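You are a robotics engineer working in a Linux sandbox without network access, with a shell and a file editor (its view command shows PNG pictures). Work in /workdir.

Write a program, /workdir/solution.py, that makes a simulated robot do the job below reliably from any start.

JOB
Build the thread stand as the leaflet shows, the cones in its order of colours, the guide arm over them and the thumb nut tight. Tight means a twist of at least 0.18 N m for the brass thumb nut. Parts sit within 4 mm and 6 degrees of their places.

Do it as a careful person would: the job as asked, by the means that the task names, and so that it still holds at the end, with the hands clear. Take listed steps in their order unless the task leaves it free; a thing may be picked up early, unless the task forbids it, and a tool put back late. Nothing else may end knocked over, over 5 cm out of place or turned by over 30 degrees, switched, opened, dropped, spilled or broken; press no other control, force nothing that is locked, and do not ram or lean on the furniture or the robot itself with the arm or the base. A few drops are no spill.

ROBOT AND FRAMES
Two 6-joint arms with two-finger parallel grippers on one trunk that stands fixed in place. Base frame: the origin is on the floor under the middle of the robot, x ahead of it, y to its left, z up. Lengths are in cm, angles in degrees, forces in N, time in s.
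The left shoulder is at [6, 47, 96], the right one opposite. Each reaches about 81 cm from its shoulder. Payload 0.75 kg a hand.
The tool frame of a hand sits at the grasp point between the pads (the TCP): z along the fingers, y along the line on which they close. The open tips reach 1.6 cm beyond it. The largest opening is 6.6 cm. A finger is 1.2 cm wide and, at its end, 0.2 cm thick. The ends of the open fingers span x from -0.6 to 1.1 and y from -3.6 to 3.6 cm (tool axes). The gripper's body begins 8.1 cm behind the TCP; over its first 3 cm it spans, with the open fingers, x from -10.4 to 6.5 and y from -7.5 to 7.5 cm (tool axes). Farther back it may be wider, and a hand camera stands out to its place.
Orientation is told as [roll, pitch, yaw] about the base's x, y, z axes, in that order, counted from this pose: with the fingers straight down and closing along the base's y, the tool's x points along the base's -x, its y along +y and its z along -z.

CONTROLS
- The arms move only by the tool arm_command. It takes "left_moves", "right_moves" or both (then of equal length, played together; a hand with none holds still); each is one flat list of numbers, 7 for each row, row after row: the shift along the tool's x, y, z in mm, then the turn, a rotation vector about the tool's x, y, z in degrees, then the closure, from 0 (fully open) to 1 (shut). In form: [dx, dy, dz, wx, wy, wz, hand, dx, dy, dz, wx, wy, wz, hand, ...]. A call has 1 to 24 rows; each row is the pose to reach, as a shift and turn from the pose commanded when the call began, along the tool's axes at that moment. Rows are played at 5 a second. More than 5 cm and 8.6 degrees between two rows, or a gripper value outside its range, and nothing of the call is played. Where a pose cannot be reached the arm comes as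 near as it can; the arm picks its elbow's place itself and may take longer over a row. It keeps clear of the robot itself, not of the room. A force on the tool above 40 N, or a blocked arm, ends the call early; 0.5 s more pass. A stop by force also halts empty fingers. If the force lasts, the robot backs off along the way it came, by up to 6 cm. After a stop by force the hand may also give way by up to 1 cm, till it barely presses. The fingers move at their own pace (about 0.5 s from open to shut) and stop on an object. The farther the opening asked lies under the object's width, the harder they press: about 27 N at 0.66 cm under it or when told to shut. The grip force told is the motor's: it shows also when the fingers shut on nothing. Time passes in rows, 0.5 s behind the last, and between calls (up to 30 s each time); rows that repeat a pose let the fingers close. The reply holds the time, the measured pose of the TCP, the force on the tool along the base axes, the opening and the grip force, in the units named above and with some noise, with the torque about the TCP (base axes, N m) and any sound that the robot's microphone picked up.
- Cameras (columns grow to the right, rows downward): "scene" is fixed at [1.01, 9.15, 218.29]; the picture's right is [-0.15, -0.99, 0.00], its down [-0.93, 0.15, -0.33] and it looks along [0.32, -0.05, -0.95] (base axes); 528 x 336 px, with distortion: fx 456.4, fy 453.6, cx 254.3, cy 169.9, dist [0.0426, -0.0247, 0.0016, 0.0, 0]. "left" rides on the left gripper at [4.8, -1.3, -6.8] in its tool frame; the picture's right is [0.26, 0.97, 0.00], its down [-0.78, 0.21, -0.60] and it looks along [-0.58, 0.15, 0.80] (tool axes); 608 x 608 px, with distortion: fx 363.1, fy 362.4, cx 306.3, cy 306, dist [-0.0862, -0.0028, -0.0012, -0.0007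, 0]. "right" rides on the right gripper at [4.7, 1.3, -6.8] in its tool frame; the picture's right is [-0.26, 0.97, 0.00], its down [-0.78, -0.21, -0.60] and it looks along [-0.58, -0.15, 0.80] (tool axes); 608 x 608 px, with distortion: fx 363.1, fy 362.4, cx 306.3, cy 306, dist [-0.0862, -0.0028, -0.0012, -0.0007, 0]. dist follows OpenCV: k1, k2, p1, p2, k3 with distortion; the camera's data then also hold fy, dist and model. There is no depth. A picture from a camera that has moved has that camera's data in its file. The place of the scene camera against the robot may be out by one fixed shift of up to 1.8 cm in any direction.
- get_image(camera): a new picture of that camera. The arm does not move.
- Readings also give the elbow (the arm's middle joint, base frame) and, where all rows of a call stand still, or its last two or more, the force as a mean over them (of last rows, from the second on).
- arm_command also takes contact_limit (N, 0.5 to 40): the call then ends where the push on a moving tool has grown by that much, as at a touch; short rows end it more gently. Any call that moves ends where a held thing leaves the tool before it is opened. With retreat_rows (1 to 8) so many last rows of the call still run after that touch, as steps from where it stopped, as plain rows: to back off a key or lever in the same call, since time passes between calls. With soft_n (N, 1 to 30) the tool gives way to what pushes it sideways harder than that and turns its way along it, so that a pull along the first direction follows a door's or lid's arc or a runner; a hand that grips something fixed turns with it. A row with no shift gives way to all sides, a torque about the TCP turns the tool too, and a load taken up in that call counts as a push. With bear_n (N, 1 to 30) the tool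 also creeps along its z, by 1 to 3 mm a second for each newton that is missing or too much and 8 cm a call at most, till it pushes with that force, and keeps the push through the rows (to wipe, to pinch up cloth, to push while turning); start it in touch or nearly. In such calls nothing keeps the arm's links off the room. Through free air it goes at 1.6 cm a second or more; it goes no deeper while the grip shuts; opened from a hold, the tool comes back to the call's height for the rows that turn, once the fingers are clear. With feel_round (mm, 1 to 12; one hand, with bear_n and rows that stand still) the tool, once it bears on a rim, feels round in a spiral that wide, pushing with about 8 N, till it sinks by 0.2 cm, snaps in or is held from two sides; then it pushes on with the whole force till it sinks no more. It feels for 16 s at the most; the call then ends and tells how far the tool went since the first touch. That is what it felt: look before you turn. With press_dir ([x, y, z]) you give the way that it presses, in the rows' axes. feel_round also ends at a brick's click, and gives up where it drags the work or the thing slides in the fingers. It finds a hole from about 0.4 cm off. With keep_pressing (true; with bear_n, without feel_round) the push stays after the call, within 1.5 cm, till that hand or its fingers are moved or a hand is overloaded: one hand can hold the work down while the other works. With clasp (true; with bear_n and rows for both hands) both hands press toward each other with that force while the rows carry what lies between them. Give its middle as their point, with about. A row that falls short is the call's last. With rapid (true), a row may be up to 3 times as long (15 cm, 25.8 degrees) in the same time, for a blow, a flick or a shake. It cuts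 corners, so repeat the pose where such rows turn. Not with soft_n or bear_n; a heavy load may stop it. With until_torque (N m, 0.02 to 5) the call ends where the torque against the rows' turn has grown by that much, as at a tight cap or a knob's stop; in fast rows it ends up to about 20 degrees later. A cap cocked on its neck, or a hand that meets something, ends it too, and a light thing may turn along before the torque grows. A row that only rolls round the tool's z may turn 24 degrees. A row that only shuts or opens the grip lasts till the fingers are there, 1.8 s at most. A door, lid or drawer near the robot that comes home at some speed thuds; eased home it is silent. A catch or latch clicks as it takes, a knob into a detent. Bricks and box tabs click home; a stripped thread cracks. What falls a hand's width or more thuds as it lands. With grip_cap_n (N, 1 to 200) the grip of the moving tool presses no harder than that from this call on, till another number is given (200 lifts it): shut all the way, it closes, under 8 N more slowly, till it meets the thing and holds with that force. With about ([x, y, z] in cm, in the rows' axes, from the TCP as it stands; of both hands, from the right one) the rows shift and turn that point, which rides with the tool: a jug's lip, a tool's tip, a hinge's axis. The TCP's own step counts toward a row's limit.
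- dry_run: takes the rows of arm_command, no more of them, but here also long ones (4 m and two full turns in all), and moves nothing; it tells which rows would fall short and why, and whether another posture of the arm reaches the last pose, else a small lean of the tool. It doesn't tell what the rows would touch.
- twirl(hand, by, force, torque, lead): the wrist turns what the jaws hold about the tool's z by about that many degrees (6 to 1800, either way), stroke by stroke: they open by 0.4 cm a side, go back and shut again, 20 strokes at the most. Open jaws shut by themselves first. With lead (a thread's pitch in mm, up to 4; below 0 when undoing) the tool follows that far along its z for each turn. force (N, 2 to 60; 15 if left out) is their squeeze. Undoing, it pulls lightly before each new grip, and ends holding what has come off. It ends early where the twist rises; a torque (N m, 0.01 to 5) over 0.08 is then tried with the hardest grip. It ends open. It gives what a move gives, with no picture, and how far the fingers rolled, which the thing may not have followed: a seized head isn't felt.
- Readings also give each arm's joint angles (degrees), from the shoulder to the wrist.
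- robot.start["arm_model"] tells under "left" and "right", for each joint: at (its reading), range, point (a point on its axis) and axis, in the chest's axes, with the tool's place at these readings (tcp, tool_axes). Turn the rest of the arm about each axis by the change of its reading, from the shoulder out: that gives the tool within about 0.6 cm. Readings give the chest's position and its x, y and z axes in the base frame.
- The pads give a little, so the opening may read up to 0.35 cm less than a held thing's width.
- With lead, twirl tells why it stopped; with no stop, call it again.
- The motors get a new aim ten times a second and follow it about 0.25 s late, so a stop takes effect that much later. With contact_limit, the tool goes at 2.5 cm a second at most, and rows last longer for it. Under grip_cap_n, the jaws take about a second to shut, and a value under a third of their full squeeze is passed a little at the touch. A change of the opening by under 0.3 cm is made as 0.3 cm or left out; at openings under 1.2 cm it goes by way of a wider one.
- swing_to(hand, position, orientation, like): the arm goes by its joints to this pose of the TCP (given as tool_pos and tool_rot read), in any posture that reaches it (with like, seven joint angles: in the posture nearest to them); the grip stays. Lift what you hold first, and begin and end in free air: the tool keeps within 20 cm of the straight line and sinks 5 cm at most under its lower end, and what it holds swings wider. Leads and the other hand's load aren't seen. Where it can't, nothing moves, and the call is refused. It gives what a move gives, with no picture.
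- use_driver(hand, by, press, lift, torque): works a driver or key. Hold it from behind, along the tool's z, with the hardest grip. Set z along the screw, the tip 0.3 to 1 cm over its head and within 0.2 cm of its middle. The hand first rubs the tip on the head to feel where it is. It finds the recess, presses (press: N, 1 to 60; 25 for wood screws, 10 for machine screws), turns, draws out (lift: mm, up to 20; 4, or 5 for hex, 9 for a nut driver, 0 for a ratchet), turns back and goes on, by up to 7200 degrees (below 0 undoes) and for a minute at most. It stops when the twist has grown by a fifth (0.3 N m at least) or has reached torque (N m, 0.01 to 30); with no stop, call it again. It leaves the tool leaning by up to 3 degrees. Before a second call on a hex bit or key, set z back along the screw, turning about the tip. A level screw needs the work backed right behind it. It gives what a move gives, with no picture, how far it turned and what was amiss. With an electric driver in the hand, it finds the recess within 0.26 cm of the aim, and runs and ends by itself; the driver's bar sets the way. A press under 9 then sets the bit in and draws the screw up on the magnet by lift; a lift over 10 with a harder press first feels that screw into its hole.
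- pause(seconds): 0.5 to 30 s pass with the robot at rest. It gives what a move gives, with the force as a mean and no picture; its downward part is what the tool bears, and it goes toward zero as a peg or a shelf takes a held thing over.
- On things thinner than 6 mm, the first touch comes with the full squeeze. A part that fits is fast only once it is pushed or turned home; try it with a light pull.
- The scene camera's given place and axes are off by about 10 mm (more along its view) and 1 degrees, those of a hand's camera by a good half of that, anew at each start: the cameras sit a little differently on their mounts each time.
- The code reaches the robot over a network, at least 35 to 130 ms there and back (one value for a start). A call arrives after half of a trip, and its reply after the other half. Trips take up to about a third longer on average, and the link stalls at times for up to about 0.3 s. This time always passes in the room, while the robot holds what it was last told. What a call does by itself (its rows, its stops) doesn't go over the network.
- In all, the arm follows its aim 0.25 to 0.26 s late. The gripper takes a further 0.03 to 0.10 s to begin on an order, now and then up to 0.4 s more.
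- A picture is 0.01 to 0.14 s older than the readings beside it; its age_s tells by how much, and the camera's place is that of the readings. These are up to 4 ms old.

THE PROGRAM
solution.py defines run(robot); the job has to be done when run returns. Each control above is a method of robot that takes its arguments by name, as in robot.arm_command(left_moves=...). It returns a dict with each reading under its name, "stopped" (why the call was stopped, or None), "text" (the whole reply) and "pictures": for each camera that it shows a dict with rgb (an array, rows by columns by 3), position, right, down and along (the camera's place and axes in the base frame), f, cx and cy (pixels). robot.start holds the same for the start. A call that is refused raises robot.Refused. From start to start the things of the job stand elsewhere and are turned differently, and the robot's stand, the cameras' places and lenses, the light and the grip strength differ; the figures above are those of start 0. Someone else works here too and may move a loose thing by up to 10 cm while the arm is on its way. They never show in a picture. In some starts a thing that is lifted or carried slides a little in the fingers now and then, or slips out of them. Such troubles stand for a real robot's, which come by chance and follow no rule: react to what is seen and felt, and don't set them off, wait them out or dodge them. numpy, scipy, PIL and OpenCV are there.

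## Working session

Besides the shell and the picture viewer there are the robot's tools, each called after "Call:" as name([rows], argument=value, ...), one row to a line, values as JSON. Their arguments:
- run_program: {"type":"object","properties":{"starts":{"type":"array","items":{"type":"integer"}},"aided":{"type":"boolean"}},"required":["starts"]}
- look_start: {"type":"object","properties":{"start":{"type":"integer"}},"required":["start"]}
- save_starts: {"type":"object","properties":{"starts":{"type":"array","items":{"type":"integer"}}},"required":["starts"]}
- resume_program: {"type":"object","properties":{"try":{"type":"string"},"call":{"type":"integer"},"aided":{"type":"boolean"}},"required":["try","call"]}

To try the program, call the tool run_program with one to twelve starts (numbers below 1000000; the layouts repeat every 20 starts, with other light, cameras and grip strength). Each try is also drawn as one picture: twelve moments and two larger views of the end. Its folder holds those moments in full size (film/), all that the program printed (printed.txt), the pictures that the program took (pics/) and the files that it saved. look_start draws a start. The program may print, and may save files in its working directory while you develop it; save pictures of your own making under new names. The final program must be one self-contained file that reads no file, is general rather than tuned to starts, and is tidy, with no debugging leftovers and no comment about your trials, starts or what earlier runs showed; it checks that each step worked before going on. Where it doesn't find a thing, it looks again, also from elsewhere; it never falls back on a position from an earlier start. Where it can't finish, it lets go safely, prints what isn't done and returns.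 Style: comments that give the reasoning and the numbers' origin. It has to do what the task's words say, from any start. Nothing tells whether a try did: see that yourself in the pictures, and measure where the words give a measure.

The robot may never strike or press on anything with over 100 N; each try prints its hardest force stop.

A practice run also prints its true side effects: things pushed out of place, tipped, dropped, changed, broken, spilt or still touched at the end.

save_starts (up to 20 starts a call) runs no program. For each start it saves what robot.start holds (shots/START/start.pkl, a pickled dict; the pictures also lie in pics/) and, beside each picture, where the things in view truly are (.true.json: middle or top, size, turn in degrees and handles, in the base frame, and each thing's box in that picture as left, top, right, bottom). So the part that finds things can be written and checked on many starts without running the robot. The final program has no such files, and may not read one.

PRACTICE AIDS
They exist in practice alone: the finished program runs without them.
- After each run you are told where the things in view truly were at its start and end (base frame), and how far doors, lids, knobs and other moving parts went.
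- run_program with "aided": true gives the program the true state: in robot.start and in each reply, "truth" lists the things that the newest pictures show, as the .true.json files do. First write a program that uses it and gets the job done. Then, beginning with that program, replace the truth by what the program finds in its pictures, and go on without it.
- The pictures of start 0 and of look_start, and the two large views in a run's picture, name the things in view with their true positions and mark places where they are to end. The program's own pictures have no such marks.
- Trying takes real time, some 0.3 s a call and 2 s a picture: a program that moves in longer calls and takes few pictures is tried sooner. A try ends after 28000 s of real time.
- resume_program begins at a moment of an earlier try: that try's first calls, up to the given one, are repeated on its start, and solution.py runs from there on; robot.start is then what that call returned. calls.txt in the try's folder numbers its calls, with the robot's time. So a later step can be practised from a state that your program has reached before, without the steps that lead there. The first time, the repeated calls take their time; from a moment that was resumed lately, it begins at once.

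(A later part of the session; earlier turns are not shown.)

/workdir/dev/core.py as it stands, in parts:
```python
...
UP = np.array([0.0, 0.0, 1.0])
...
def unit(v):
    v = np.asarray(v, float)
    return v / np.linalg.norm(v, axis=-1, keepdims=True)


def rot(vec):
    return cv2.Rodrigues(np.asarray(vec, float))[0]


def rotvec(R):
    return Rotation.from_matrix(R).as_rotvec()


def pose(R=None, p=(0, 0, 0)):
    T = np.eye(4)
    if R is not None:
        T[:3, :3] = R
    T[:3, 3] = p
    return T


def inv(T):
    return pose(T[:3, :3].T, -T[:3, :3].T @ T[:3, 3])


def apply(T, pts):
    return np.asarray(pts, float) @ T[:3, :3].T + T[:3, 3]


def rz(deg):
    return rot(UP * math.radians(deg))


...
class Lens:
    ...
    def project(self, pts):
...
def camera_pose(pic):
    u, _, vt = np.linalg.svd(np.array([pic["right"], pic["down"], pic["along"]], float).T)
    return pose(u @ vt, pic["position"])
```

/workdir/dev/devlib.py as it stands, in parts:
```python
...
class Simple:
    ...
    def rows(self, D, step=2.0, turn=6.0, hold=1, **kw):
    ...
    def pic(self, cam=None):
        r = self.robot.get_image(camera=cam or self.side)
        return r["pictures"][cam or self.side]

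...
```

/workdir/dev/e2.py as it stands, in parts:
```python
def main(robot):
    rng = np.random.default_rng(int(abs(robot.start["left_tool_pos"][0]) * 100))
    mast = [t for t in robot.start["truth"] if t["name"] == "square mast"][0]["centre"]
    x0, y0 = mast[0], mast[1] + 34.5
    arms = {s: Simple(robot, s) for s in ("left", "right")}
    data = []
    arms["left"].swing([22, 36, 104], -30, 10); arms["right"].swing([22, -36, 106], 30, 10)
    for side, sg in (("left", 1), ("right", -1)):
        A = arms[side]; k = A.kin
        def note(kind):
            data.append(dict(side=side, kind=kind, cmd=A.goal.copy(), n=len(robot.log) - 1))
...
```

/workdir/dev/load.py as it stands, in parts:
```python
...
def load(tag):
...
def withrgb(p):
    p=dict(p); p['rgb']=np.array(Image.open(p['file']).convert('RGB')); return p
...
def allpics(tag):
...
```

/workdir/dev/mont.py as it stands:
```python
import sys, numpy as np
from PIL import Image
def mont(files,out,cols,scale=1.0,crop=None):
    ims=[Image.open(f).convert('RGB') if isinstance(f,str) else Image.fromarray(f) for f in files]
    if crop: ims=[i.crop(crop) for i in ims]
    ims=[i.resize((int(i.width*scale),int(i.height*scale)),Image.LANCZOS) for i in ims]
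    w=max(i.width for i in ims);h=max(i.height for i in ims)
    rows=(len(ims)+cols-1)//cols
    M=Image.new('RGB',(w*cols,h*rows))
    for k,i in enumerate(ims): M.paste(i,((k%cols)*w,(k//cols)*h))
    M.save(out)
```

```bash
cd /workdir/dev; cat > shape.py <<'E'


# ---------------------------------------------------------------------------------------------
# Shapes: the edges a thing shows from a viewpoint, and the volume by which it hides others
# ---------------------------------------------------------------------------------------------

def circle(sides=32):
    a = np.arange(sides) * 2 * np.pi / sides
    return np.c_[np.cos(a), np.sin(a)]


SQUARE = np.array([[1.0, -1.0], [1.0, 1.0], [-1.0, 1.0], [-1.0, -1.0]])


def ring(outline, z):
    return np.c_[outline, np.full(len(outline), float(z))]


def rounded(corners, radius, inset=0.0):
    """A convex polygon (anticlockwise) with rounded corners, drawn in by `inset`."""
    corners, out = np.asarray(corners, float), []
    for before, corner, after in zip(np.roll(corners, 1, 0), corners, np.roll(corners, -1, 0)):
        n1, n2 = (unit([d[1], -d[0]]) for d in (corner - before, after - corner))
        centre = corner - radius * (n1 + n2) / (1 + n1 @ n2)
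        out += [centre + (radius - inset) * unit(n1 + s * (n2 - n1)) for s in np.linspace(0, 1, 6)]
    return np.array(out)


class Shape:
    """Edge samples with their two faces' normals, and convex pieces for the hiding test."""
    SPACING = 0.31  # cm between samples: 3 to 14 pixels at the distances the hand cameras work at

    def __init__(self):
        self.rows, self.pieces, self.corners = np.zeros((0, 17)), [], np.zeros((0, 3))

    def loft(self, rings, creases=(), upright_creases=False, skip=()):
        """Join rings that run outward along the bottom, up the outside, inward and down the bore."""
        rings = np.array(rings, float)
        turned = np.roll(rings, -1, 1)
        normals = np.cross(turned[:-1] - rings[1:], turned[1:] - rings[:-1])
        normals /= np.linalg.norm(normals, axis=2, keepdims=True) + 1e-12
        level = np.broadcast_to(UP, (1,) + rings.shape[1:])
        normals = np.concatenate([-level, normals, level])
        heights = rings[:, :, 2].mean(1)
        for k in range(len(rings)):
            if k not in skip:
                # An edge inside a bore's mouth is in view if the spot straight above it is.
                sunk = heights[:k + 1].max() - heights[k]
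                self.add_edges(rings[k], turned[k], normals[k], normals[k + 1], k in creases, sunk)
            if k and heights[k] > heights[k - 1] + 1e-3:
                self.add_edges(rings[k - 1], rings[k], np.roll(normals[k], 1, 0), normals[k], upright_creases, 0.0)
                planes = np.vstack([normals[k], UP, -UP])
                both = np.vstack(rings[k - 1:k + 1])
                self.pieces.append((planes, (both @ planes.T).max(0), both.mean(0),
                                    np.linalg.norm(both - both.mean(0), axis=1).max()))
                self.corners = np.vstack([self.corners, both])
        return self

    def lathe(self, profile, at=(0, 0), outline=None, **marks):
        outline = circle() if outline is None else outline
        return self.loft([ring(outline * r + at, z) for r, z in profile], **marks)

    def add_edges(self, a, b, n1, n2, crease, sunk):
        length = np.linalg.norm(b - a, axis=1)
        count = np.ceil(length / self.SPACING).astype(int)
        i = np.repeat(np.arange(len(a)), count)
        s = (np.arange(len(i)) - np.repeat(np.cumsum(count) - count, count) + 0.5) / count[i]
        step = (b - a)[i] / count[i, None]
        flags = np.tile([float(crease), sunk], (len(i), 1))
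        self.rows = np.vstack([self.rows, np.c_[a[i] + s[:, None] * (b - a)[i], step, n1[i], n2[i], flags,
                                                np.zeros((len(i), 3))]])

    def showing(self, eye):
        """Indices of the outline and crease samples for an eye given in the shape's frame."""
        ray = eye - self.rows[:, :3]
        f1, f2 = (ray * self.rows[:, 6:9]).sum(1) > 0, (ray * self.rows[:, 9:12]).sum(1) > 0
        return np.flatnonzero((f1 != f2) | ((self.rows[:, 12] > 0) & f1))

    def hides(self, eye, points, margin=-0.03):
        """Which points lie behind the shape, grown by `margin` (all in the shape's frame)."""
        hidden, ray = np.zeros(len(points), bool), points - eye
        square = (ray * ray).sum(1)
        for planes, offsets, centre, radius in self.pieces:
            t = np.clip(ray @ (centre - eye) / square, 0, 1)
            near = np.flatnonzero(np.linalg.norm(eye + t[:, None] * ray - centre, axis=1) < radius + abs(margin))
            if len(near):
                gap = offsets + margin - planes @ eye
                if margin < 0:
                    gap[-2:] -= 0.9 * margin  # pieces that are stacked must not part
                rate = ray[near] @ planes.T
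                t = gap / np.where(np.abs(rate) < 1e-9, 1e-9, rate)
                enter = np.where(rate < 0, t, 0).max(1)
                hidden[near] |= enter < np.where(rate >= 0, t, 1).min(1)
        return hidden


class View:
    """One picture, with the colour steps found across predicted edges."""
    # Brightness, and red-green and yellow-blue weighted up: shadows change the first, things all three.
    CHANNELS = np.array([[0.33, 0.34, 0.33], [0.7, -0.7, 0.0], [0.45, 0.45, -0.9]], np.float32)

    def __init__(self, pic):
        self.rgb, self.lens = np.asarray(pic["rgb"], np.uint8), Lens(pic)
        self.size = np.array(self.rgb.shape[1::-1])
        self.colour = cv2.GaussianBlur(self.rgb.astype(np.float32) @ self.CHANNELS.T, (0, 0), 0.7)
        self.grain = 1.48 * float(np.median(np.abs(self.colour[2:, :, 0] - self.colour[:-2, :, 0]))) / 2

    def inside(self, px, border=4):
        return ((px > border) & (px < self.size - 1 - border)).all(-1)

    def strength(self, px, normal, reach):
        """Edge strength (0 to 1) and raw slope along each normal, a value a pixel."""
        s = np.arange(-reach - 2, reach + 3, dtype=np.float32)
        along = np.c_[-normal[:, 1], normal[:, 0]]
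        line = px[:, None] + normal[:, None] * s[None, :, None]
        strips = [cv2.remap(self.colour, (line + along[:, None] * u).astype(np.float32), None, cv2.INTER_LINEAR,
                            borderMode=cv2.BORDER_REPLICATE) for u in (-1.5, 0, 1.5)]
        mean = sum(strips) / 3
        slope = np.linalg.norm(mean[:, 2:] - mean[:, :-2], axis=2) / 2
        # An edge that crosses the predicted one, rather than runs with it, counts for less.
        cross = np.linalg.norm(strips[2] - strips[0], axis=2)[:, 1:-1] / 3
        floor = 1.5 * self.grain + 0.012 * mean[:, 1:-1, 0] + 0.3
        return slope ** 2 / (slope ** 2 + (2 * cross) ** 2 + (2 * floor) ** 2), slope

    def candidates(self, px, normal, reach):
        """Sub-pixel offsets of the slope's peaks along each normal, and their strengths (0 where none)."""
        strength, slope = self.strength(px, normal, reach)
        left, mid, right = slope[:, :-2], slope[:, 1:-1], slope[:, 2:]
        peak = (mid > left) & (mid >= right)
        shift = np.where(peak, 0.5 * (left - right) / np.minimum(left - 2 * mid + right, -1e-6), 0)
        # Of two steps close together the steeper one is more likely the thing's own edge.
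        rank = np.sqrt(mid / (cv2.dilate(mid, np.ones((1, 9), np.uint8)) + 1e-6))
        return np.arange(-reach, reach + 1) + shift, np.where(peak, strength[:, 1:-1] * rank, 0)


class Edges:
    """The samples of one placed shape that a camera can see."""

    def __init__(self, view, camera, shape, place, screens):
        self.view = view
        index = shape.showing(apply(inv(place), camera[:3, 3]))
        local = apply(inv(camera) @ place, shape.rows[index, :3])
        index = index[(local[:, 2] > 1) & view.inside(view.lens.project(local))]
        self.in_frame = len(index)
        for other, other_place, margin in screens:
            if len(index):
                probe = shape.rows[index, :3] + shape.rows[index, 13:14] * UP
                back = inv(other_place)
                index = index[~other.hides(apply(back, camera[:3, 3]), apply(back @ place, probe), margin)]
        self.index, self.points = index, shape.rows[index, :3]
        to_camera = inv(camera) @ place
        self.px = view.lens.project(apply(to_camera, self.points))
        step = view.lens.project(apply(to_camera, self.points + shape.rows[index, 3:6])) - self.px
        length = np.linalg.norm(step, axis=1) + 1e-9
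        self.normal = np.c_[step[:, 1], -step[:, 0]] / length[:, None]
        self.weight = np.minimum(length / 8, 1.0)  # samples nearer than 8 pixels share their errors

    def search(self, reach):
        self.offsets, self.strengths = self.view.candidates(self.px, self.normal, reach)

    def match(self, camera, place, spread):
        """Misses in pixels, their weights, and their change with each sample's place in the room."""
        world = apply(place, self.points)
        local = apply(inv(camera), world)
        px = self.view.lens.project(local)
        now = ((px - self.px) * self.normal).sum(1)
        miss = self.offsets - now[:, None]
        share = self.strengths * np.exp(-0.5 * (miss / spread) ** 2)
        total = share.sum(1)
        slope = np.stack([((self.view.lens.project(local + 0.01 * e) - px) * self.normal).sum(1) / 0.01
                          for e in np.eye(3)], 1)
        self.support = total / (total + 0.25)
        return (share * miss).sum(1) / (total + 1e-9), self.weight * self.support, slope @ camera[:3, :3].T, world
E
cat > models.py <<'E'
from core import *
exec(open('/workdir/dev/shape.py').read())
D=dict(
 base=dict(front=-4.0,side=14.4,knee=4.6,back=8.3,backw=3.5,rad=2.5,th=0.9,fil=0.25,pitch=9.6,rb=1.4,rt=1.22,hb=3.1,rc=0.58,rh=0.43,dc=.12,sx=6.1,sw=1.25,sh=4.8,sc=0.75,si=0.63),
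 rack=dict(w=2.0,y0=-16.5,y1=2.0,h=3.6),
 spindle=dict(r=0.4,c=0.12,L=9.5),
 mast=dict(w=0.6,h1=19.2,w2=0.41,h2=20.9,rs=0.28,h3=22.0),
 dish=dict(R=3.0,hr=0.45,ri=2.85,hf=0.25,rh=1.0,h=1.6,rb=0.43),
 sleeve=dict(r0=1.62,z0=0.15,r1=1.35,z1=2.85,r2=1.0,h=3.2,rb=0.5),
 cone=dict(rt0=2.2,z0=0.7,r1=2.7,z1=1.6,r2=2.0,z2=8.2,r3=1.6,z3=8.9,rt=1.3,h=10.0,ri=1.0),
 nut=dict(rn=0.7,zn=0.45,R=1.38,z1=0.6,z2=1.25,rt=1.2,h=1.4,rb=0.3),
 guide=dict(hw=1.15,hh=1.8,hc=0.52,hi=0.43,sw=0.5,sh=1.1,x=6.1,bw=0.65,bl=10.7,bh=1.1,re=0.5,pe=9.6),
 finger=dict(ax=0.56,az=1.5,bx=-0.56,bz=1.7,t=0.2,ux=-2.2,uy=0.35,lx=2.1,ly=0.3,ox=1.9,oy=2.4),
)
import json,os
if os.path.exists('/workdir/dev/dims.json'):
    for k,v in json.load(open('/workdir/dev/dims.json')).items(): D[k].update(v)
class O:
    def __init__(s,d): s.__dict__.update(d)
def box(x0,x1,y0,y1): return np.array([[x1,y0],[x1,y1],[x0,y1],[x0,y0]],float)
def make(name,d=None):
    d=O(d or D[name.rstrip('+-')]); S=Shape()
    if name=='base':
        c=[(d.front,d.side),(d.front,-d.side),(d.knee,-d.side),(d.back,-d.backw),(d.back,d.backw),(d.knee,d.side)]
        S.loft([ring(rounded(c,d.rad),0),ring(rounded(c,d.rad),d.th-d.fil),ring(rounded(c,d.rad,d.fil*.3),d.th-d.fil*.3),ring(rounded(c,d.rad,d.fil),d.th)])
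        for y in (-d.pitch,0,d.pitch): S.lathe([(d.rb,d.th),(d.rt,d.hb),(d.rc,d.hb),(d.rh,d.hb-d.dc),(d.rh,d.hb-1)],(0,y),creases=(0,1,3),skip=(4,))
        S.lathe([(d.sw,d.th),(d.sw,d.sh),(d.sc,d.sh),(d.si,d.sh-d.dc),(d.si,d.sh-1)],(d.sx,0),SQUARE,creases=(0,1,3),upright_creases=True,skip=(4,))
    if name=='rack':
        b=box(-d.w,d.w,d.y0,d.y1); S.loft([ring(b,0),ring(b,d.h)],creases=(0,1),upright_creases=True)
    if name=='spindle': S.lathe([(d.r-d.c,0),(d.r,d.c),(d.r,d.L-d.c),(d.r-d.c,d.L)])
    if name=='mast':
        S.lathe([(d.w,0),(d.w,d.h1),(d.w2,d.h1),(d.w2,d.h2)],outline=SQUARE,creases=(1,3),upright_creases=True)
        S.lathe([(d.rs,d.h2),(d.rs,d.h3)],skip=(0,))
    if name=='dish': S.lathe([(d.R,0),(d.R,d.hr),(d.ri,d.hr),(d.ri,d.hf),(d.rh,d.hf),(d.rh,d.h),(d.rb,d.h),(d.rb,d.h-1)],creases=(1,5,6),skip=(2,3,4,7))
    if name=='sleeve': S.lathe([(d.r0-.1,0),(d.r0,d.z0),(d.r1,d.z1),(d.r2,d.h),(d.rb,d.h),(d.rb,d.h-1)],creases=(4,),skip=(5,))
    if name=='cone': S.lathe([(d.rt0,0),(d.rt0,d.z0),(d.r1*.7+d.rt0*.3,d.z0*.7+d.z1*.3),(d.r1,d.z1),(d.r2,d.z2),(d.r3,d.z3),(d.rt+.05,d.z3+.1),(d.rt,d.h),(d.ri,d.h),(d.ri,d.h-1)],creases=(1,6,7,8),skip=(9,))
    if name=='nut': S.lathe([(d.rn,0),(d.rn,d.zn),(d.rt,d.zn),(d.R,d.z1),(d.R,d.z2),(d.rt,d.h),(d.rb,d.h),(d.rb,d.h-1)],creases=(6,),skip=(7,))
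    if name=='guide':
        S.lathe([(d.hw,0),(d.hw,d.hh),(d.hc,d.hh),(d.hi,d.hh-.1),(d.hi,d.hh-1)],outline=SQUARE,creases=(1,3),upright_creases=True,skip=(4,))
        b=box(-d.x+d.bw,-d.hw,-d.sw,d.sw); S.loft([ring(b,0),ring(b,d.sh)],creases=(1,))
        b=box(-d.x-d.bw,-d.x+d.bw,-d.bl,d.bl); S.loft([ring(b,0),ring(b,d.bh)],creases=(1,),upright_creases=True)
        for y in (-d.pe,0,d.pe): S.lathe([(d.re,d.bh),(d.re,d.bh+.05)],(-d.x,y),outline=circle(16),creases=(1,),skip=(0,))
    if name.startswith('finger'):
        sg=1 if name[-1]=='+' else -1
        tip=np.array([[d.ax,0,d.az],[d.ax,d.t,d.az],[d.bx,d.t,d.bz],[d.bx,0,d.bz]])
        root=np.array([[d.lx,d.ly,-4],[d.ox,d.oy,-4],[d.ux,d.oy,-4],[d.ux,d.uy,-4]])
        R=np.array([root,tip])*[1,sg,1]
        S.loft(R[:,::sg],skip=(0,))
    return S
E
cat > ba.py <<'E'
from load import *
from models import *
from mont import mont
NAMES={'spindle':'spindle','cone dish':'dish','tapered sleeve':'sleeve','overlock cone':'cone','square mast':'mast','brass thumb nut':'nut','thread guide arm':'guide'}
def scene_truth(start):
    T=[]
    for t in start['truth']:
        if t['name'] not in NAMES: continue
        n=NAMES[t['name']]; c=np.array(t['centre'][:2]+[t['foot_top_z'][0]]); R=np.eye(3)
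        if n=='guide':
            R=rz(t['yaw']+90); c=c+R@[2.8,0,0]
        T.append([n,pose(R,c)])
        if n=='mast':
            T.append(['base',pose(None,c+[-5.5,34.5,-.6])]); T.append(['rack',pose(None,c+[0,14.5,-.6])])
    return T
def fingermask(view):
    g=cv2.GaussianBlur(view.rgb.max(2),(0,0),2); m=(g<48).astype(np.uint8); m=cv2.morphologyEx(m,cv2.MORPH_OPEN,np.ones((5,5)))
    n,lab=cv2.connectedComponents(m); keep=set(lab[-1])|set(lab[200:,0])|set(lab[200:,-1]); keep.discard(0)
    return cv2.dilate(np.isin(lab,list(keep)).astype(np.uint8),np.ones((9,9)))>0
def edges(view,C,things,S,mask=None):
    scr=[(S[n],T,-.03) for n,T in things]; out=[]
    for n,T in things:
        e=Edges(view,C,S[n],T,scr)
        if mask is not None and len(e.px):
            k=~mask[e.px[:,1].astype(int),e.px[:,0].astype(int)]
            for a in ('index','points','px','normal','weight'): setattr(e,a,getattr(e,a)[k])
        out.append(e)
    return out
def nudge(T,x): return pose(rot(x[3:])@T[:3,:3],T[:3,3]+x[:3])
def coarse(view,C,things,S,mask,R=48):
    E=[e for e in edges(view,C,things,S,mask) if len(e.px)]
    pts=np.vstack([apply(T,e.points) for (n,T),e in zip(things,edges(view,C,things,S,mask))]); nrm=np.vstack([e.normal for e in E]); w=np.hstack([e.weight for e in E])
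    k=np.random.default_rng(0).choice(len(w),min(500,len(w)),False,w/w.sum()); pts,nrm=pts[k],nrm[k]
    col=cv2.GaussianBlur(view.colour,(0,0),1.5); gx=cv2.Sobel(col,-1,1,0)/8; gy=cv2.Sobel(col,-1,0,1)/8
    xx,xy,yy=(gx*gx).sum(2),(gx*gy).sum(2),(gy*gy).sum(2); den=xx+yy+4; a=cv2.GaussianBlur((xx-yy)/den*~mask,(0,0),2); b=cv2.GaussianBlur(2*xy/den*~mask,(0,0),2)
    c2,s2=nrm[:,0]**2-nrm[:,1]**2,2*nrm[:,0]*nrm[:,1]; best=(-1e9,None)
    g=np.radians(np.arange(-8,8.1,.5)); 
    for rz_ in np.radians(np.arange(-6,6.1,2)):
      for dz in (-1,0,1):
        W=np.array([[u,v,rz_] for u in g for v in g]); Rm=Rotation.from_rotvec(W).as_matrix()
        px=view.lens.project(np.einsum('nj,kji->kni',apply(inv(C),pts)-[0,0,dz],Rm)); ok=view.inside(px,1); q=np.clip(np.round(px).astype(int),0,607)
        sc=((a[q[...,1],q[...,0]]*c2+b[q[...,1],q[...,0]]*s2)*ok).mean(1); i=sc.argmax()
        if sc[i]>best[0]: best=(sc[i],C@pose(Rm[i],[0,0,dz]))
    return best[1]
def fitcam(view,C,things,S,mask,spreads=(5,3,2,1.2)):
    for sp in spreads:
        E=edges(view,C,things,S,mask)
        for e in E:
            if len(e.px): e.search(int(3*sp)+2)
        for it in range(4):
            H=np.diag([1,1,1,400,400,400.])*.1; g=np.zeros(6); sw=tw=0
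            for (n,T),e in zip(things,E):
                if not len(e.px): continue
                r,w,a,X=e.match(C,T,sp); J=-np.c_[a,np.cross(X-C[:3,3],a)]; H+=J.T@(J*w[:,None]); g+=J.T@(w*r); sw+=w.sum(); tw+=e.weight.sum()
            C=nudge(C,np.linalg.solve(H,g))
    return C,sw/tw,H
def overlay(view,E,scale=1,crop=None,turn=True):
    im=cv2.resize(view.rgb,None,fx=scale,fy=scale,interpolation=cv2.INTER_CUBIC)
    for e in E:
        sup=getattr(e,'support',np.ones(len(e.px)))
        for p,s in zip(e.px,sup): cv2.circle(im,tuple(np.round(((p+.5)*scale-.5)*8).astype(int)),6,(0,255,0) if s>.4 else (255,0,0),-1,cv2.LINE_AA,3)
    if turn: im=im[::-1,::-1]
    if crop: im=im[crop[1]*scale:crop[3]*scale,crop[0]*scale:crop[2]*scale]
    return np.ascontiguousarray(im)
E
cat > t6.py <<'E'
from ba import *
S={n:make(n) for n in D if n!='finger'}
out={}
for tag in ('003_start9','005_start9','004_start9','004_start0','004_start7'):
    P=allpics(tag); things=None
    for k,p in P.items():
        if p['side']=='scene' or p['reading'][p['side']+'_width']<6: continue
        things=things or scene_truth(p['start'])
        v=View(withrgb(p)); m=fingermask(v); C0=camera_pose(p)
        try:
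            C=coarse(v,C0,things,S,m); C,q,H=fitcam(v,C,things,S,m)
        except Exception as e: print(tag,k,'fail',e); continue
        out[tag,k]=(C,q)
        print(tag,k,p['side'][0],'%.2f'%q,end=' | ')
pickle.dump(out,open('cams.pkl','wb'))
E
time python t6.py
```

```text
003_start9 0right r 0.65 | 003_start9 0left l 0.70 | 003_start9 3 r 0.63 | 003_start9 7 r 0.62 | 003_start9 9 r 0.56 | 003_start9 11 r 0.60 | 003_start9 14 r 0.37 | 003_start9 16 r 0.61 | 003_start9 18 l 0.64 | 003_start9 21 r 0.67 | 003_start9 22 l 0.64 | 003_start9 26 r 0.65 | 003_start9 29 r 0.58 | 003_start9 31 r 0.60 | 003_start9 33 r 0.54 | 003_start9 35 r 0.66 | 005_start9 0right r 0.65 | 005_start9 0left l 0.70 | 005_start9 63 r 0.56 | 005_start9 65 r 0.58 | 005_start9 68 r 0.56 | 005_start9 70 r 0.66 | 005_start9 73 r 0.56 | 005_start9 75 r 0.56 | 005_start9 77 r 0.60 | 005_start9 79 r 0.65 | 005_start9 82 r 0.61 | 005_start9 85 l 0.63 | 005_start9 88 l 0.61 | 005_start9 90 l 0.63 | 005_start9 92 l 0.64 | 005_start9 94 l 0.66 | 005_start9 97 l 0.66 | 005_start9 99 l 0.69 | 005_start9 102 l 0.65 | 005_start9 105 l 0.65 | 005_start9 107 l 0.65 | 004_start9 0right r 0.65 | 004_start9 0left l 0.70 | 004_start9 6 l 0.59 | 004_start9 14 l 0.59 | 004_start9 23 l 0.60 | 004_start9 30 l 0.60 | 004_start9 32 l 0.59 | 004_start9 41 l 0.61 | 004_start9 49 l 0.61 | 004_start9 56 l 0.61 | 004_start9 58 l 0.51 | 004_start9 66 l 0.61 | 004_start9 75 l 0.58 | 004_start9 82 l 0.60 | 004_start9 86 l 0.66 | 004_start9 94 l 0.62 | 004_start9 103 l 0.66 | 004_start9 110 l 0.65 | 004_start9 112 l 0.65 | 004_start9 123 l 0.72 | 004_start9 132 l 0.72 | 004_start9 137 r 0.64 | 004_start9 145 r 0.58 | 004_start9 153 r 0.57 | 004_start9 158 r 0.58 | 004_start9 160 r 0.53 | 004_start9 168 r 0.58 | 004_start9 175 r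 0.59 | 004_start9 182 r 0.60 | 004_start9 184 r 0.62 | 004_start9 192 r 0.58 | 004_start9 199 r 0.60 | 004_start9 206 r 0.60 | 004_start9 209 r 0.63 | 004_start9 217 r 0.56 | 004_start9 224 r 0.52 | 004_start9 229 r 0.54 | 004_start9 231 r 0.56 | 004_start9 241 r 0.63 | 004_start9 250 r 0.63 | 004_start0 0right fail need at least one array to concatenate
004_start0 0left l 0.68 | 004_start0 6 l 0.56 | 004_start0 13 l 0.58 | 004_start0 20 l 0.56 | 004_start0 26 l 0.56 | 004_start0 29 l 0.55 | 004_start0 37 l 0.62 | 004_start0 44 l 0.55 | 004_start0 52 l 0.56 | 004_start0 54 l 0.57 | 004_start0 62 l 0.59 | 004_start0 71 l 0.55 | 004_start0 78 l 0.53 | 004_start0 82 l 0.59 | 004_start0 90 l 0.58 | 004_start0 98 l 0.63 | 004_start0 106 l 0.62 | 004_start0 108 l 0.62 | 004_start0 119 l 0.67 | 004_start0 128 l 0.67 | 004_start0 132 r 0.57 | 004_start0 140 r 0.58 | 004_start0 147 r 0.57 | 004_start0 154 r 0.61 | 004_start0 156 r 0.54 | 004_start0 164 r 0.55 | 004_start0 172 r 0.55 | 004_start0 177 r 0.58 | 004_start0 179 r 0.44 | 004_start0 184 r 0.56 | 004_start0 190 r 0.48 | 004_start0 197 r 0.56 | 004_start0 200 r 0.41 | 004_start0 208 r 0.41 | 004_start0 214 r 0.53 | 004_start0 221 r 0.51 | 004_start0 223 r 0.48 | 004_start0 232 r 0.61 | 004_start0 240 r 0.61 | 004_start7 0right r 0.67 | 004_start7 0left l 0.65 | 004_start7 6 l 0.55 | 004_start7 14 l 0.48 | 004_start7 20 l 0.52 | 004_start7 27 l 0.52 | 004_start7 30 l 0.50 | 004_start7 38 l 0.51 | 004_start7 44 l 0.55 | 004_start7 51 l 0.50 | 004_start7 53 l 0.53 | 004_start7 62 l 0.45 | 004_start7 70 l 0.58 | 004_start7 77 l 0.55 | 004_start7 81 l 0.57 | 004_start7 86 l 0.55 | 004_start7 95 l 0.56 | 004_start7 101 l 0.58 | 004_start7 103 l 0.59 | 004_start7 113 l 0.63 | 004_start7 122 l 0.67 | 004_start7 127 r 0.58 | 004_start7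 135 r 0.55 | 004_start7 143 r 0.61 | 004_start7 150 r 0.60 | 004_start7 152 r 0.54 | 004_start7 160 r 0.58 | 004_start7 168 r 0.55 | 004_start7 175 r 0.56 | 004_start7 177 r 0.64 | 004_start7 185 r 0.60 | 004_start7 193 r 0.59 | 004_start7 200 r 0.58 | 004_start7 203 r 0.57 | 004_start7 211 r 0.59 | 004_start7 219 r 0.59 | 004_start7 223 r 0.60 | 004_start7 225 r 0.57 | 004_start7 235 r 0.63 | 004_start7 244 r 0.63 | 
real	9m33.461s
user	7m46.977s
sys	0m7.075s
```

```bash
cd /workdir/dev; ls; cat > t7.py <<'E'
import sys
from ba import *
cams=pickle.load(open('cams.pkl','rb'))
tags=('003_start9','005_start9','004_start9')
P={t:allpics(t) for t in tags}
keys=[k for k in cams if k[0] in tags and cams[k][1]>.5 and not isinstance(k[1],str)]
keys=[k for i,k in enumerate(keys) if k[0]!='004_start9' or i%2==0]
things=pickle.load(open('things9.pkl','rb')) if os.path.exists('things9.pkl') else scene_truth(P[tags[0]][3]['start'])
truth=scene_truth(P[tags[0]][3]['start'])
V={k:View(withrgb(P[k[0]][k[1]])) for k in keys}; M={k:fingermask(V[k]) for k in keys}
FIX={'spindle':['L'],'mast':['h3','w'],'dish':['ri','hf'],'sleeve':[],'cone':[],'nut':['zn','rn'],'guide':[]}
par=[(n,a) for n in D if n!='finger' for a in D[n] if a not in FIX.get(n,[])]
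D0=json.loads(json.dumps(D))
for sp in [float(a) for a in sys.argv[1:]]:
    S={n:make(n) for n in D if n!='finger'}; dS={}
    for n,a in par:
        d=dict(D[n]); d[a]+=1e-5; r=make(n,d).rows
        dS[n,a]=(r[:,:3]-S[n].rows[:,:3])/1e-5 if len(r)==len(S[n].rows) else 0*S[n].rows[:,:3]
    np_=len(par); N=np_+4*len(things); H=np.zeros((N,N)); g=np.zeros(N); keep=[]; q=[]
    for k in keys:
        C=cams[k][0]; C,_,_=fitcam(V[k],C,things,S,M[k],(sp,)); cams[k]=(C,_ is None or cams[k][1])
        E=edges(V[k],C,things,S,M[k]); Js=[];rs=[];ws=[]
        for i,((n,T),e) in enumerate(zip(things,E)):
            if not len(e.px): continue
            e.search(int(3*sp)+2); r,w,a,X=e.match(C,T,sp); J=np.zeros((len(r),N+6))
            J[:,N:]=-np.c_[a,np.cross(X-C[:3,3],a)]; J[:,np_+4*i:np_+4*i+3]=a; J[:,np_+4*i+3]=np.cross(X-T[:3,3],a)[:,2]
            for j,(n2,a2) in enumerate(par):
                if n2==n: J[:,j]=((dS[n,a2][e.index]@T[:3,:3].T)*a).sum(1)
            Js.append(J);rs.append(r);ws.append(w); q.append((w.sum(),e.weight.sum()))
        J,r,w=np.vstack(Js),np.hstack(rs),np.hstack(ws); A=J.T@(J*w[:,None]); b=J.T@(w*r)
        Ki=np.linalg.inv(A[N:,N:]+1e-3*np.eye(6)); H+=A[:N,:N]-A[:N,N:]@Ki@A[N:,:N]; g+=b[:N]-A[:N,N:]@Ki@b[N:]; keep.append((k,Ki,A[N:,:N],b[N:]))
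    for j,(n,a) in enumerate(par): H[j,j]+=10; g[j]+=1*(D0[n][a]-D[n][a])
    for i,((n,T),(_,T0)) in enumerate(zip(things,truth)):
        W=np.array([3e4,3e4,1e7,1e3 if n=='guide' else 1e9])
        if n=='base': W[0]=1
        if n=='rack': W[:2]=1e7
        s=slice(np_+4*i,np_+4*i+4); H[s,s]+=np.diag(W); g[s]+=W*np.r_[T0[:3,3]-T[:3,3],rotvec(T0[:3,:3]@T[:3,:3].T)[2]]
    x=np.linalg.solve(H,g)*1.5
    for j,(n,a) in enumerate(par): D[n][a]=round(D[n][a]+x[j],4)
    for i,t in enumerate(things): y=x[np_+4*i:np_+4*i+4]; t[1]=nudge(t[1],np.r_[y[:3],0,0,y[3]])
    for k,Ki,B,b in keep: cams[k]=(nudge(cams[k][0],Ki@(b-B@x)),cams[k][1])
    q=np.sum(q,0); print(sp,q[0]/q[1],abs(x[:np_]).max(),flush=True)
json.dump(D,open('dims.json','w')); pickle.dump(things,open('things9.pkl','wb')); pickle.dump(cams,open('cams.pkl','wb'))
for n in D: print(n,{a:round(v,2) for a,v in D[n].items()})
print([(n,np.round(T[:3,3]-T0[:3,3],2)[:2].tolist()) for (n,T),(_,T0) in zip(things,truth)])
E
export OMP_NUM_THREADS=1 OPENBLAS_NUM_THREADS=1; time python t7.py 5 4 3 3 2 2 1.5 1.5 1.2 1
```

```text
ba.py
cams.pkl
core.py
devlib.py
e1.py
e2.py
e3.py
load.py
models.py
mont.py
plot.py
pv.py
shape.py
t0.py
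t1.py
t2.py
t3.py
t4.py
t5.py
t6.py
5.0 0.7769290587484001 0.5471166027867578
4.0 0.767298730095251 0.31646994596059264
3.0 0.7458802294706006 0.19367107140090883
3.0 0.7494175238278936 0.2914049616236376
2.0 0.7221651817066995 0.1446201008974623
2.0 0.7260315277164645 0.08858016059979497
1.5 0.7047580029002222 0.09827192199389531
1.5 0.7072002875764613 0.06024916296083353
1.2 0.6909947013184142 0.05396588411960476
1.0 0.6729669978669099 0.07954354956764069
base {'front': np.float64(-3.89), 'side': np.float64(13.91), 'knee': np.float64(4.42), 'back': np.float64(8.21), 'backw': np.float64(2.88), 'rad': np.float64(1.87), 'th': np.float64(0.93), 'fil': np.float64(0.02), 'pitch': np.float64(9.49), 'rb': np.float64(1.38), 'rt': np.float64(1.2), 'hb': np.float64(3.16), 'rc': np.float64(0.5), 'rh': np.float64(0.43), 'dc': np.float64(0.13), 'sx': np.float64(6.0), 'sw': np.float64(1.2), 'sh': np.float64(5.15), 'sc': np.float64(1.19), 'si': np.float64(0.63)}
rack {'w': np.float64(2.2), 'y0': np.float64(-17.51), 'y1': np.float64(2.5), 'h': np.float64(3.56)}
spindle {'r': np.float64(0.39), 'c': np.float64(0.74), 'L': 9.5}
mast {'w': 0.6, 'h1': np.float64(18.97), 'w2': np.float64(0.38), 'h2': np.float64(20.73), 'rs': np.float64(0.1), 'h3': 22.0}
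dish {'R': np.float64(2.99), 'hr': np.float64(0.31), 'ri': 2.85, 'hf': 0.25, 'rh': np.float64(1.0), 'h': np.float64(1.51), 'rb': np.float64(0.42)}
sleeve {'r0': np.float64(1.61), 'z0': np.float64(-0.04), 'r1': np.float64(1.38), 'z1': np.float64(2.86), 'r2': np.float64(1.22), 'h': np.float64(3.09), 'rb': np.float64(0.44)}
cone {'rt0': np.float64(1.97), 'z0': np.float64(0.51), 'r1': np.float64(2.8), 'z1': np.float64(1.32), 'r2': np.float64(2.04), 'z2': np.float64(8.35), 'r3': np.float64(1.75), 'z3': np.float64(8.87), 'rt': np.float64(1.29), 'h': np.float64(9.92), 'ri': np.float64(0.99)}
nut {'rn': 0.7, 'zn': 0.45, 'R': np.float64(1.36), 'z1': np.float64(0.47), 'z2': np.float64(1.12), 'rt': np.float64(1.22), 'h': np.float64(1.36), 'rb': np.float64(0.31)}
guide {'hw': np.float64(1.2), 'hh': np.float64(1.83), 'hc': np.float64(0.48), 'hi': np.float64(0.43), 'sw': np.float64(0.58), 'sh': np.float64(1.19), 'x': np.float64(6.0), 'bw': np.float64(0.7), 'bl': np.float64(10.69), 'bh': np.float64(1.19), 're': np.float64(0.49), 'pe': np.float64(9.48)}
finger {'ax': 0.56, 'az': 1.5, 'bx': -0.56, 'bz': 1.7, 't': 0.2, 'ux': -2.2, 'uy': 0.35, 'lx': 2.1, 'ly': 0.3, 'ox': 1.9, 'oy': 2.4}
[('spindle', [-0.0, 0.0]), ('dish', [-0.0, 0.02]), ('sleeve', [-0.02, -0.02]), ('cone', [-0.0, -0.0]), ('spindle', [-0.0, 0.0]), ('dish', [0.02, 0.0]), ('sleeve', [0.02, 0.01]), ('cone', [-0.0, 0.01]), ('spindle', [0.0, 0.0]), ('dish', [0.0, -0.01]), ('sleeve', [-0.0, 0.02]), ('cone', [0.0, -0.0]), ('mast', [0.0, 0.0]), ('base', [-0.02, -0.01]), ('rack', [-0.0, -0.0]), ('guide', [-0.0, -0.01]), ('nut', [-0.01, -0.01])]
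real	1m6.789s
user	1m5.203s
sys	0m0.701s
```

```bash
cd /workdir/dev; python - <<'E'
import json
D=json.load(open('dims.json'))
D['base'].update(fil=0.2,sc=0.7,dc=0.08,th=1.0,hb=3.2,sh=5.2); D['spindle'].update(c=0.12); D['mast'].update(rs=0.3); D['sleeve'].update(z0=0.15,h=3.2); D['dish'].update(h=1.6,hr=.4);D['cone'].update(h=10.)
json.dump(D,open('dims.json','w'))
E
sed -i "s/^FIX=.*/FIX={'base':['fil','sc','dc'],'spindle':['L','c'],'mast':['h3','w','rs'],'dish':['ri','hf'],'sleeve':['z0'],'cone':['h'],'nut':['zn','rn'],'guide':['hc']}/; s/{a:round(v,2) for/{a:round(float(v),2) for/; /^print(\[(n,np.round/d" t7.py
export OMP_NUM_THREADS=1 OPENBLAS_NUM_THREADS=1; python t7.py 2 1.5 1.2 1 1 1 1| tail -10
cat > ov.py <<'E'
import sys
from ba import *
cams=pickle.load(open('cams.pkl','rb')); things=pickle.load(open('things9.pkl','rb')); S={n:make(n) for n in D if n!='finger'}
ims=[]
for tag,k,crop in [('003_start9',16,(230,330,560,590)),('005_start9',88,(190,230,520,490)),('005_start9',90,(230,140,560,400)),('005_start9',94,(220,230,550,490)),('005_start9',70,(60,240,390,500)),('005_start9',77,(200,220,530,480))]:
    v=View(withrgb(allpics(tag)[k])); C=cams[tag,k][0]; E=edges(v,C,things,S,fingermask(v))
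    for e,(n,T) in zip(E,things):
        if len(e.px): e.search(5); e.match(C,T,1)
    ims.append(overlay(v,E,2,crop))
mont(ims,'../v/a.png',3)
E
rm -f ../v/a.png; python ov.py
```

```text
base {'front': -3.87, 'side': 13.93, 'knee': 4.47, 'back': 8.27, 'backw': 2.86, 'rad': 1.89, 'th': 1.04, 'fil': 0.2, 'pitch': 9.49, 'rb': 1.4, 'rt': 1.19, 'hb': 3.22, 'rc': 0.51, 'rh': 0.43, 'dc': 0.08, 'sx': 6.0, 'sw': 1.2, 'sh': 5.2, 'sc': 0.7, 'si': 0.63}
rack {'w': 2.19, 'y0': -17.51, 'y1': 2.5, 'h': 3.58}
spindle {'r': 0.39, 'c': 0.12, 'L': 9.5}
mast {'w': 0.6, 'h1': 18.98, 'w2': 0.38, 'h2': 20.75, 'rs': 0.3, 'h3': 22.0}
dish {'R': 3.03, 'hr': 0.5, 'ri': 2.85, 'hf': 0.25, 'rh': 1.0, 'h': 1.64, 'rb': 0.42}
sleeve {'r0': 1.64, 'z0': 0.15, 'r1': 1.37, 'z1': 2.96, 'r2': 1.22, 'h': 3.18, 'rb': 0.44}
cone {'rt0': 2.05, 'z0': 0.67, 'r1': 2.8, 'z1': 1.46, 'r2': 2.04, 'z2': 8.45, 'r3': 1.75, 'z3': 8.97, 'rt': 1.29, 'h': 10.0, 'ri': 0.99}
nut {'rn': 0.7, 'zn': 0.45, 'R': 1.37, 'z1': 0.61, 'z2': 1.2, 'rt': 1.22, 'h': 1.46, 'rb': 0.31}
guide {'hw': 1.2, 'hh': 1.85, 'hc': 0.48, 'hi': 0.43, 'sw': 0.58, 'sh': 1.21, 'x': 6.0, 'bw': 0.7, 'bl': 10.69, 'bh': 1.21, 're': 0.49, 'pe': 9.49}
finger {'ax': 0.56, 'az': 1.5, 'bx': -0.56, 'bz': 1.7, 't': 0.2, 'ux': -2.2, 'uy': 0.35, 'lx': 2.1, 'ly': 0.3, 'ox': 1.9, 'oy': 2.4}
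```

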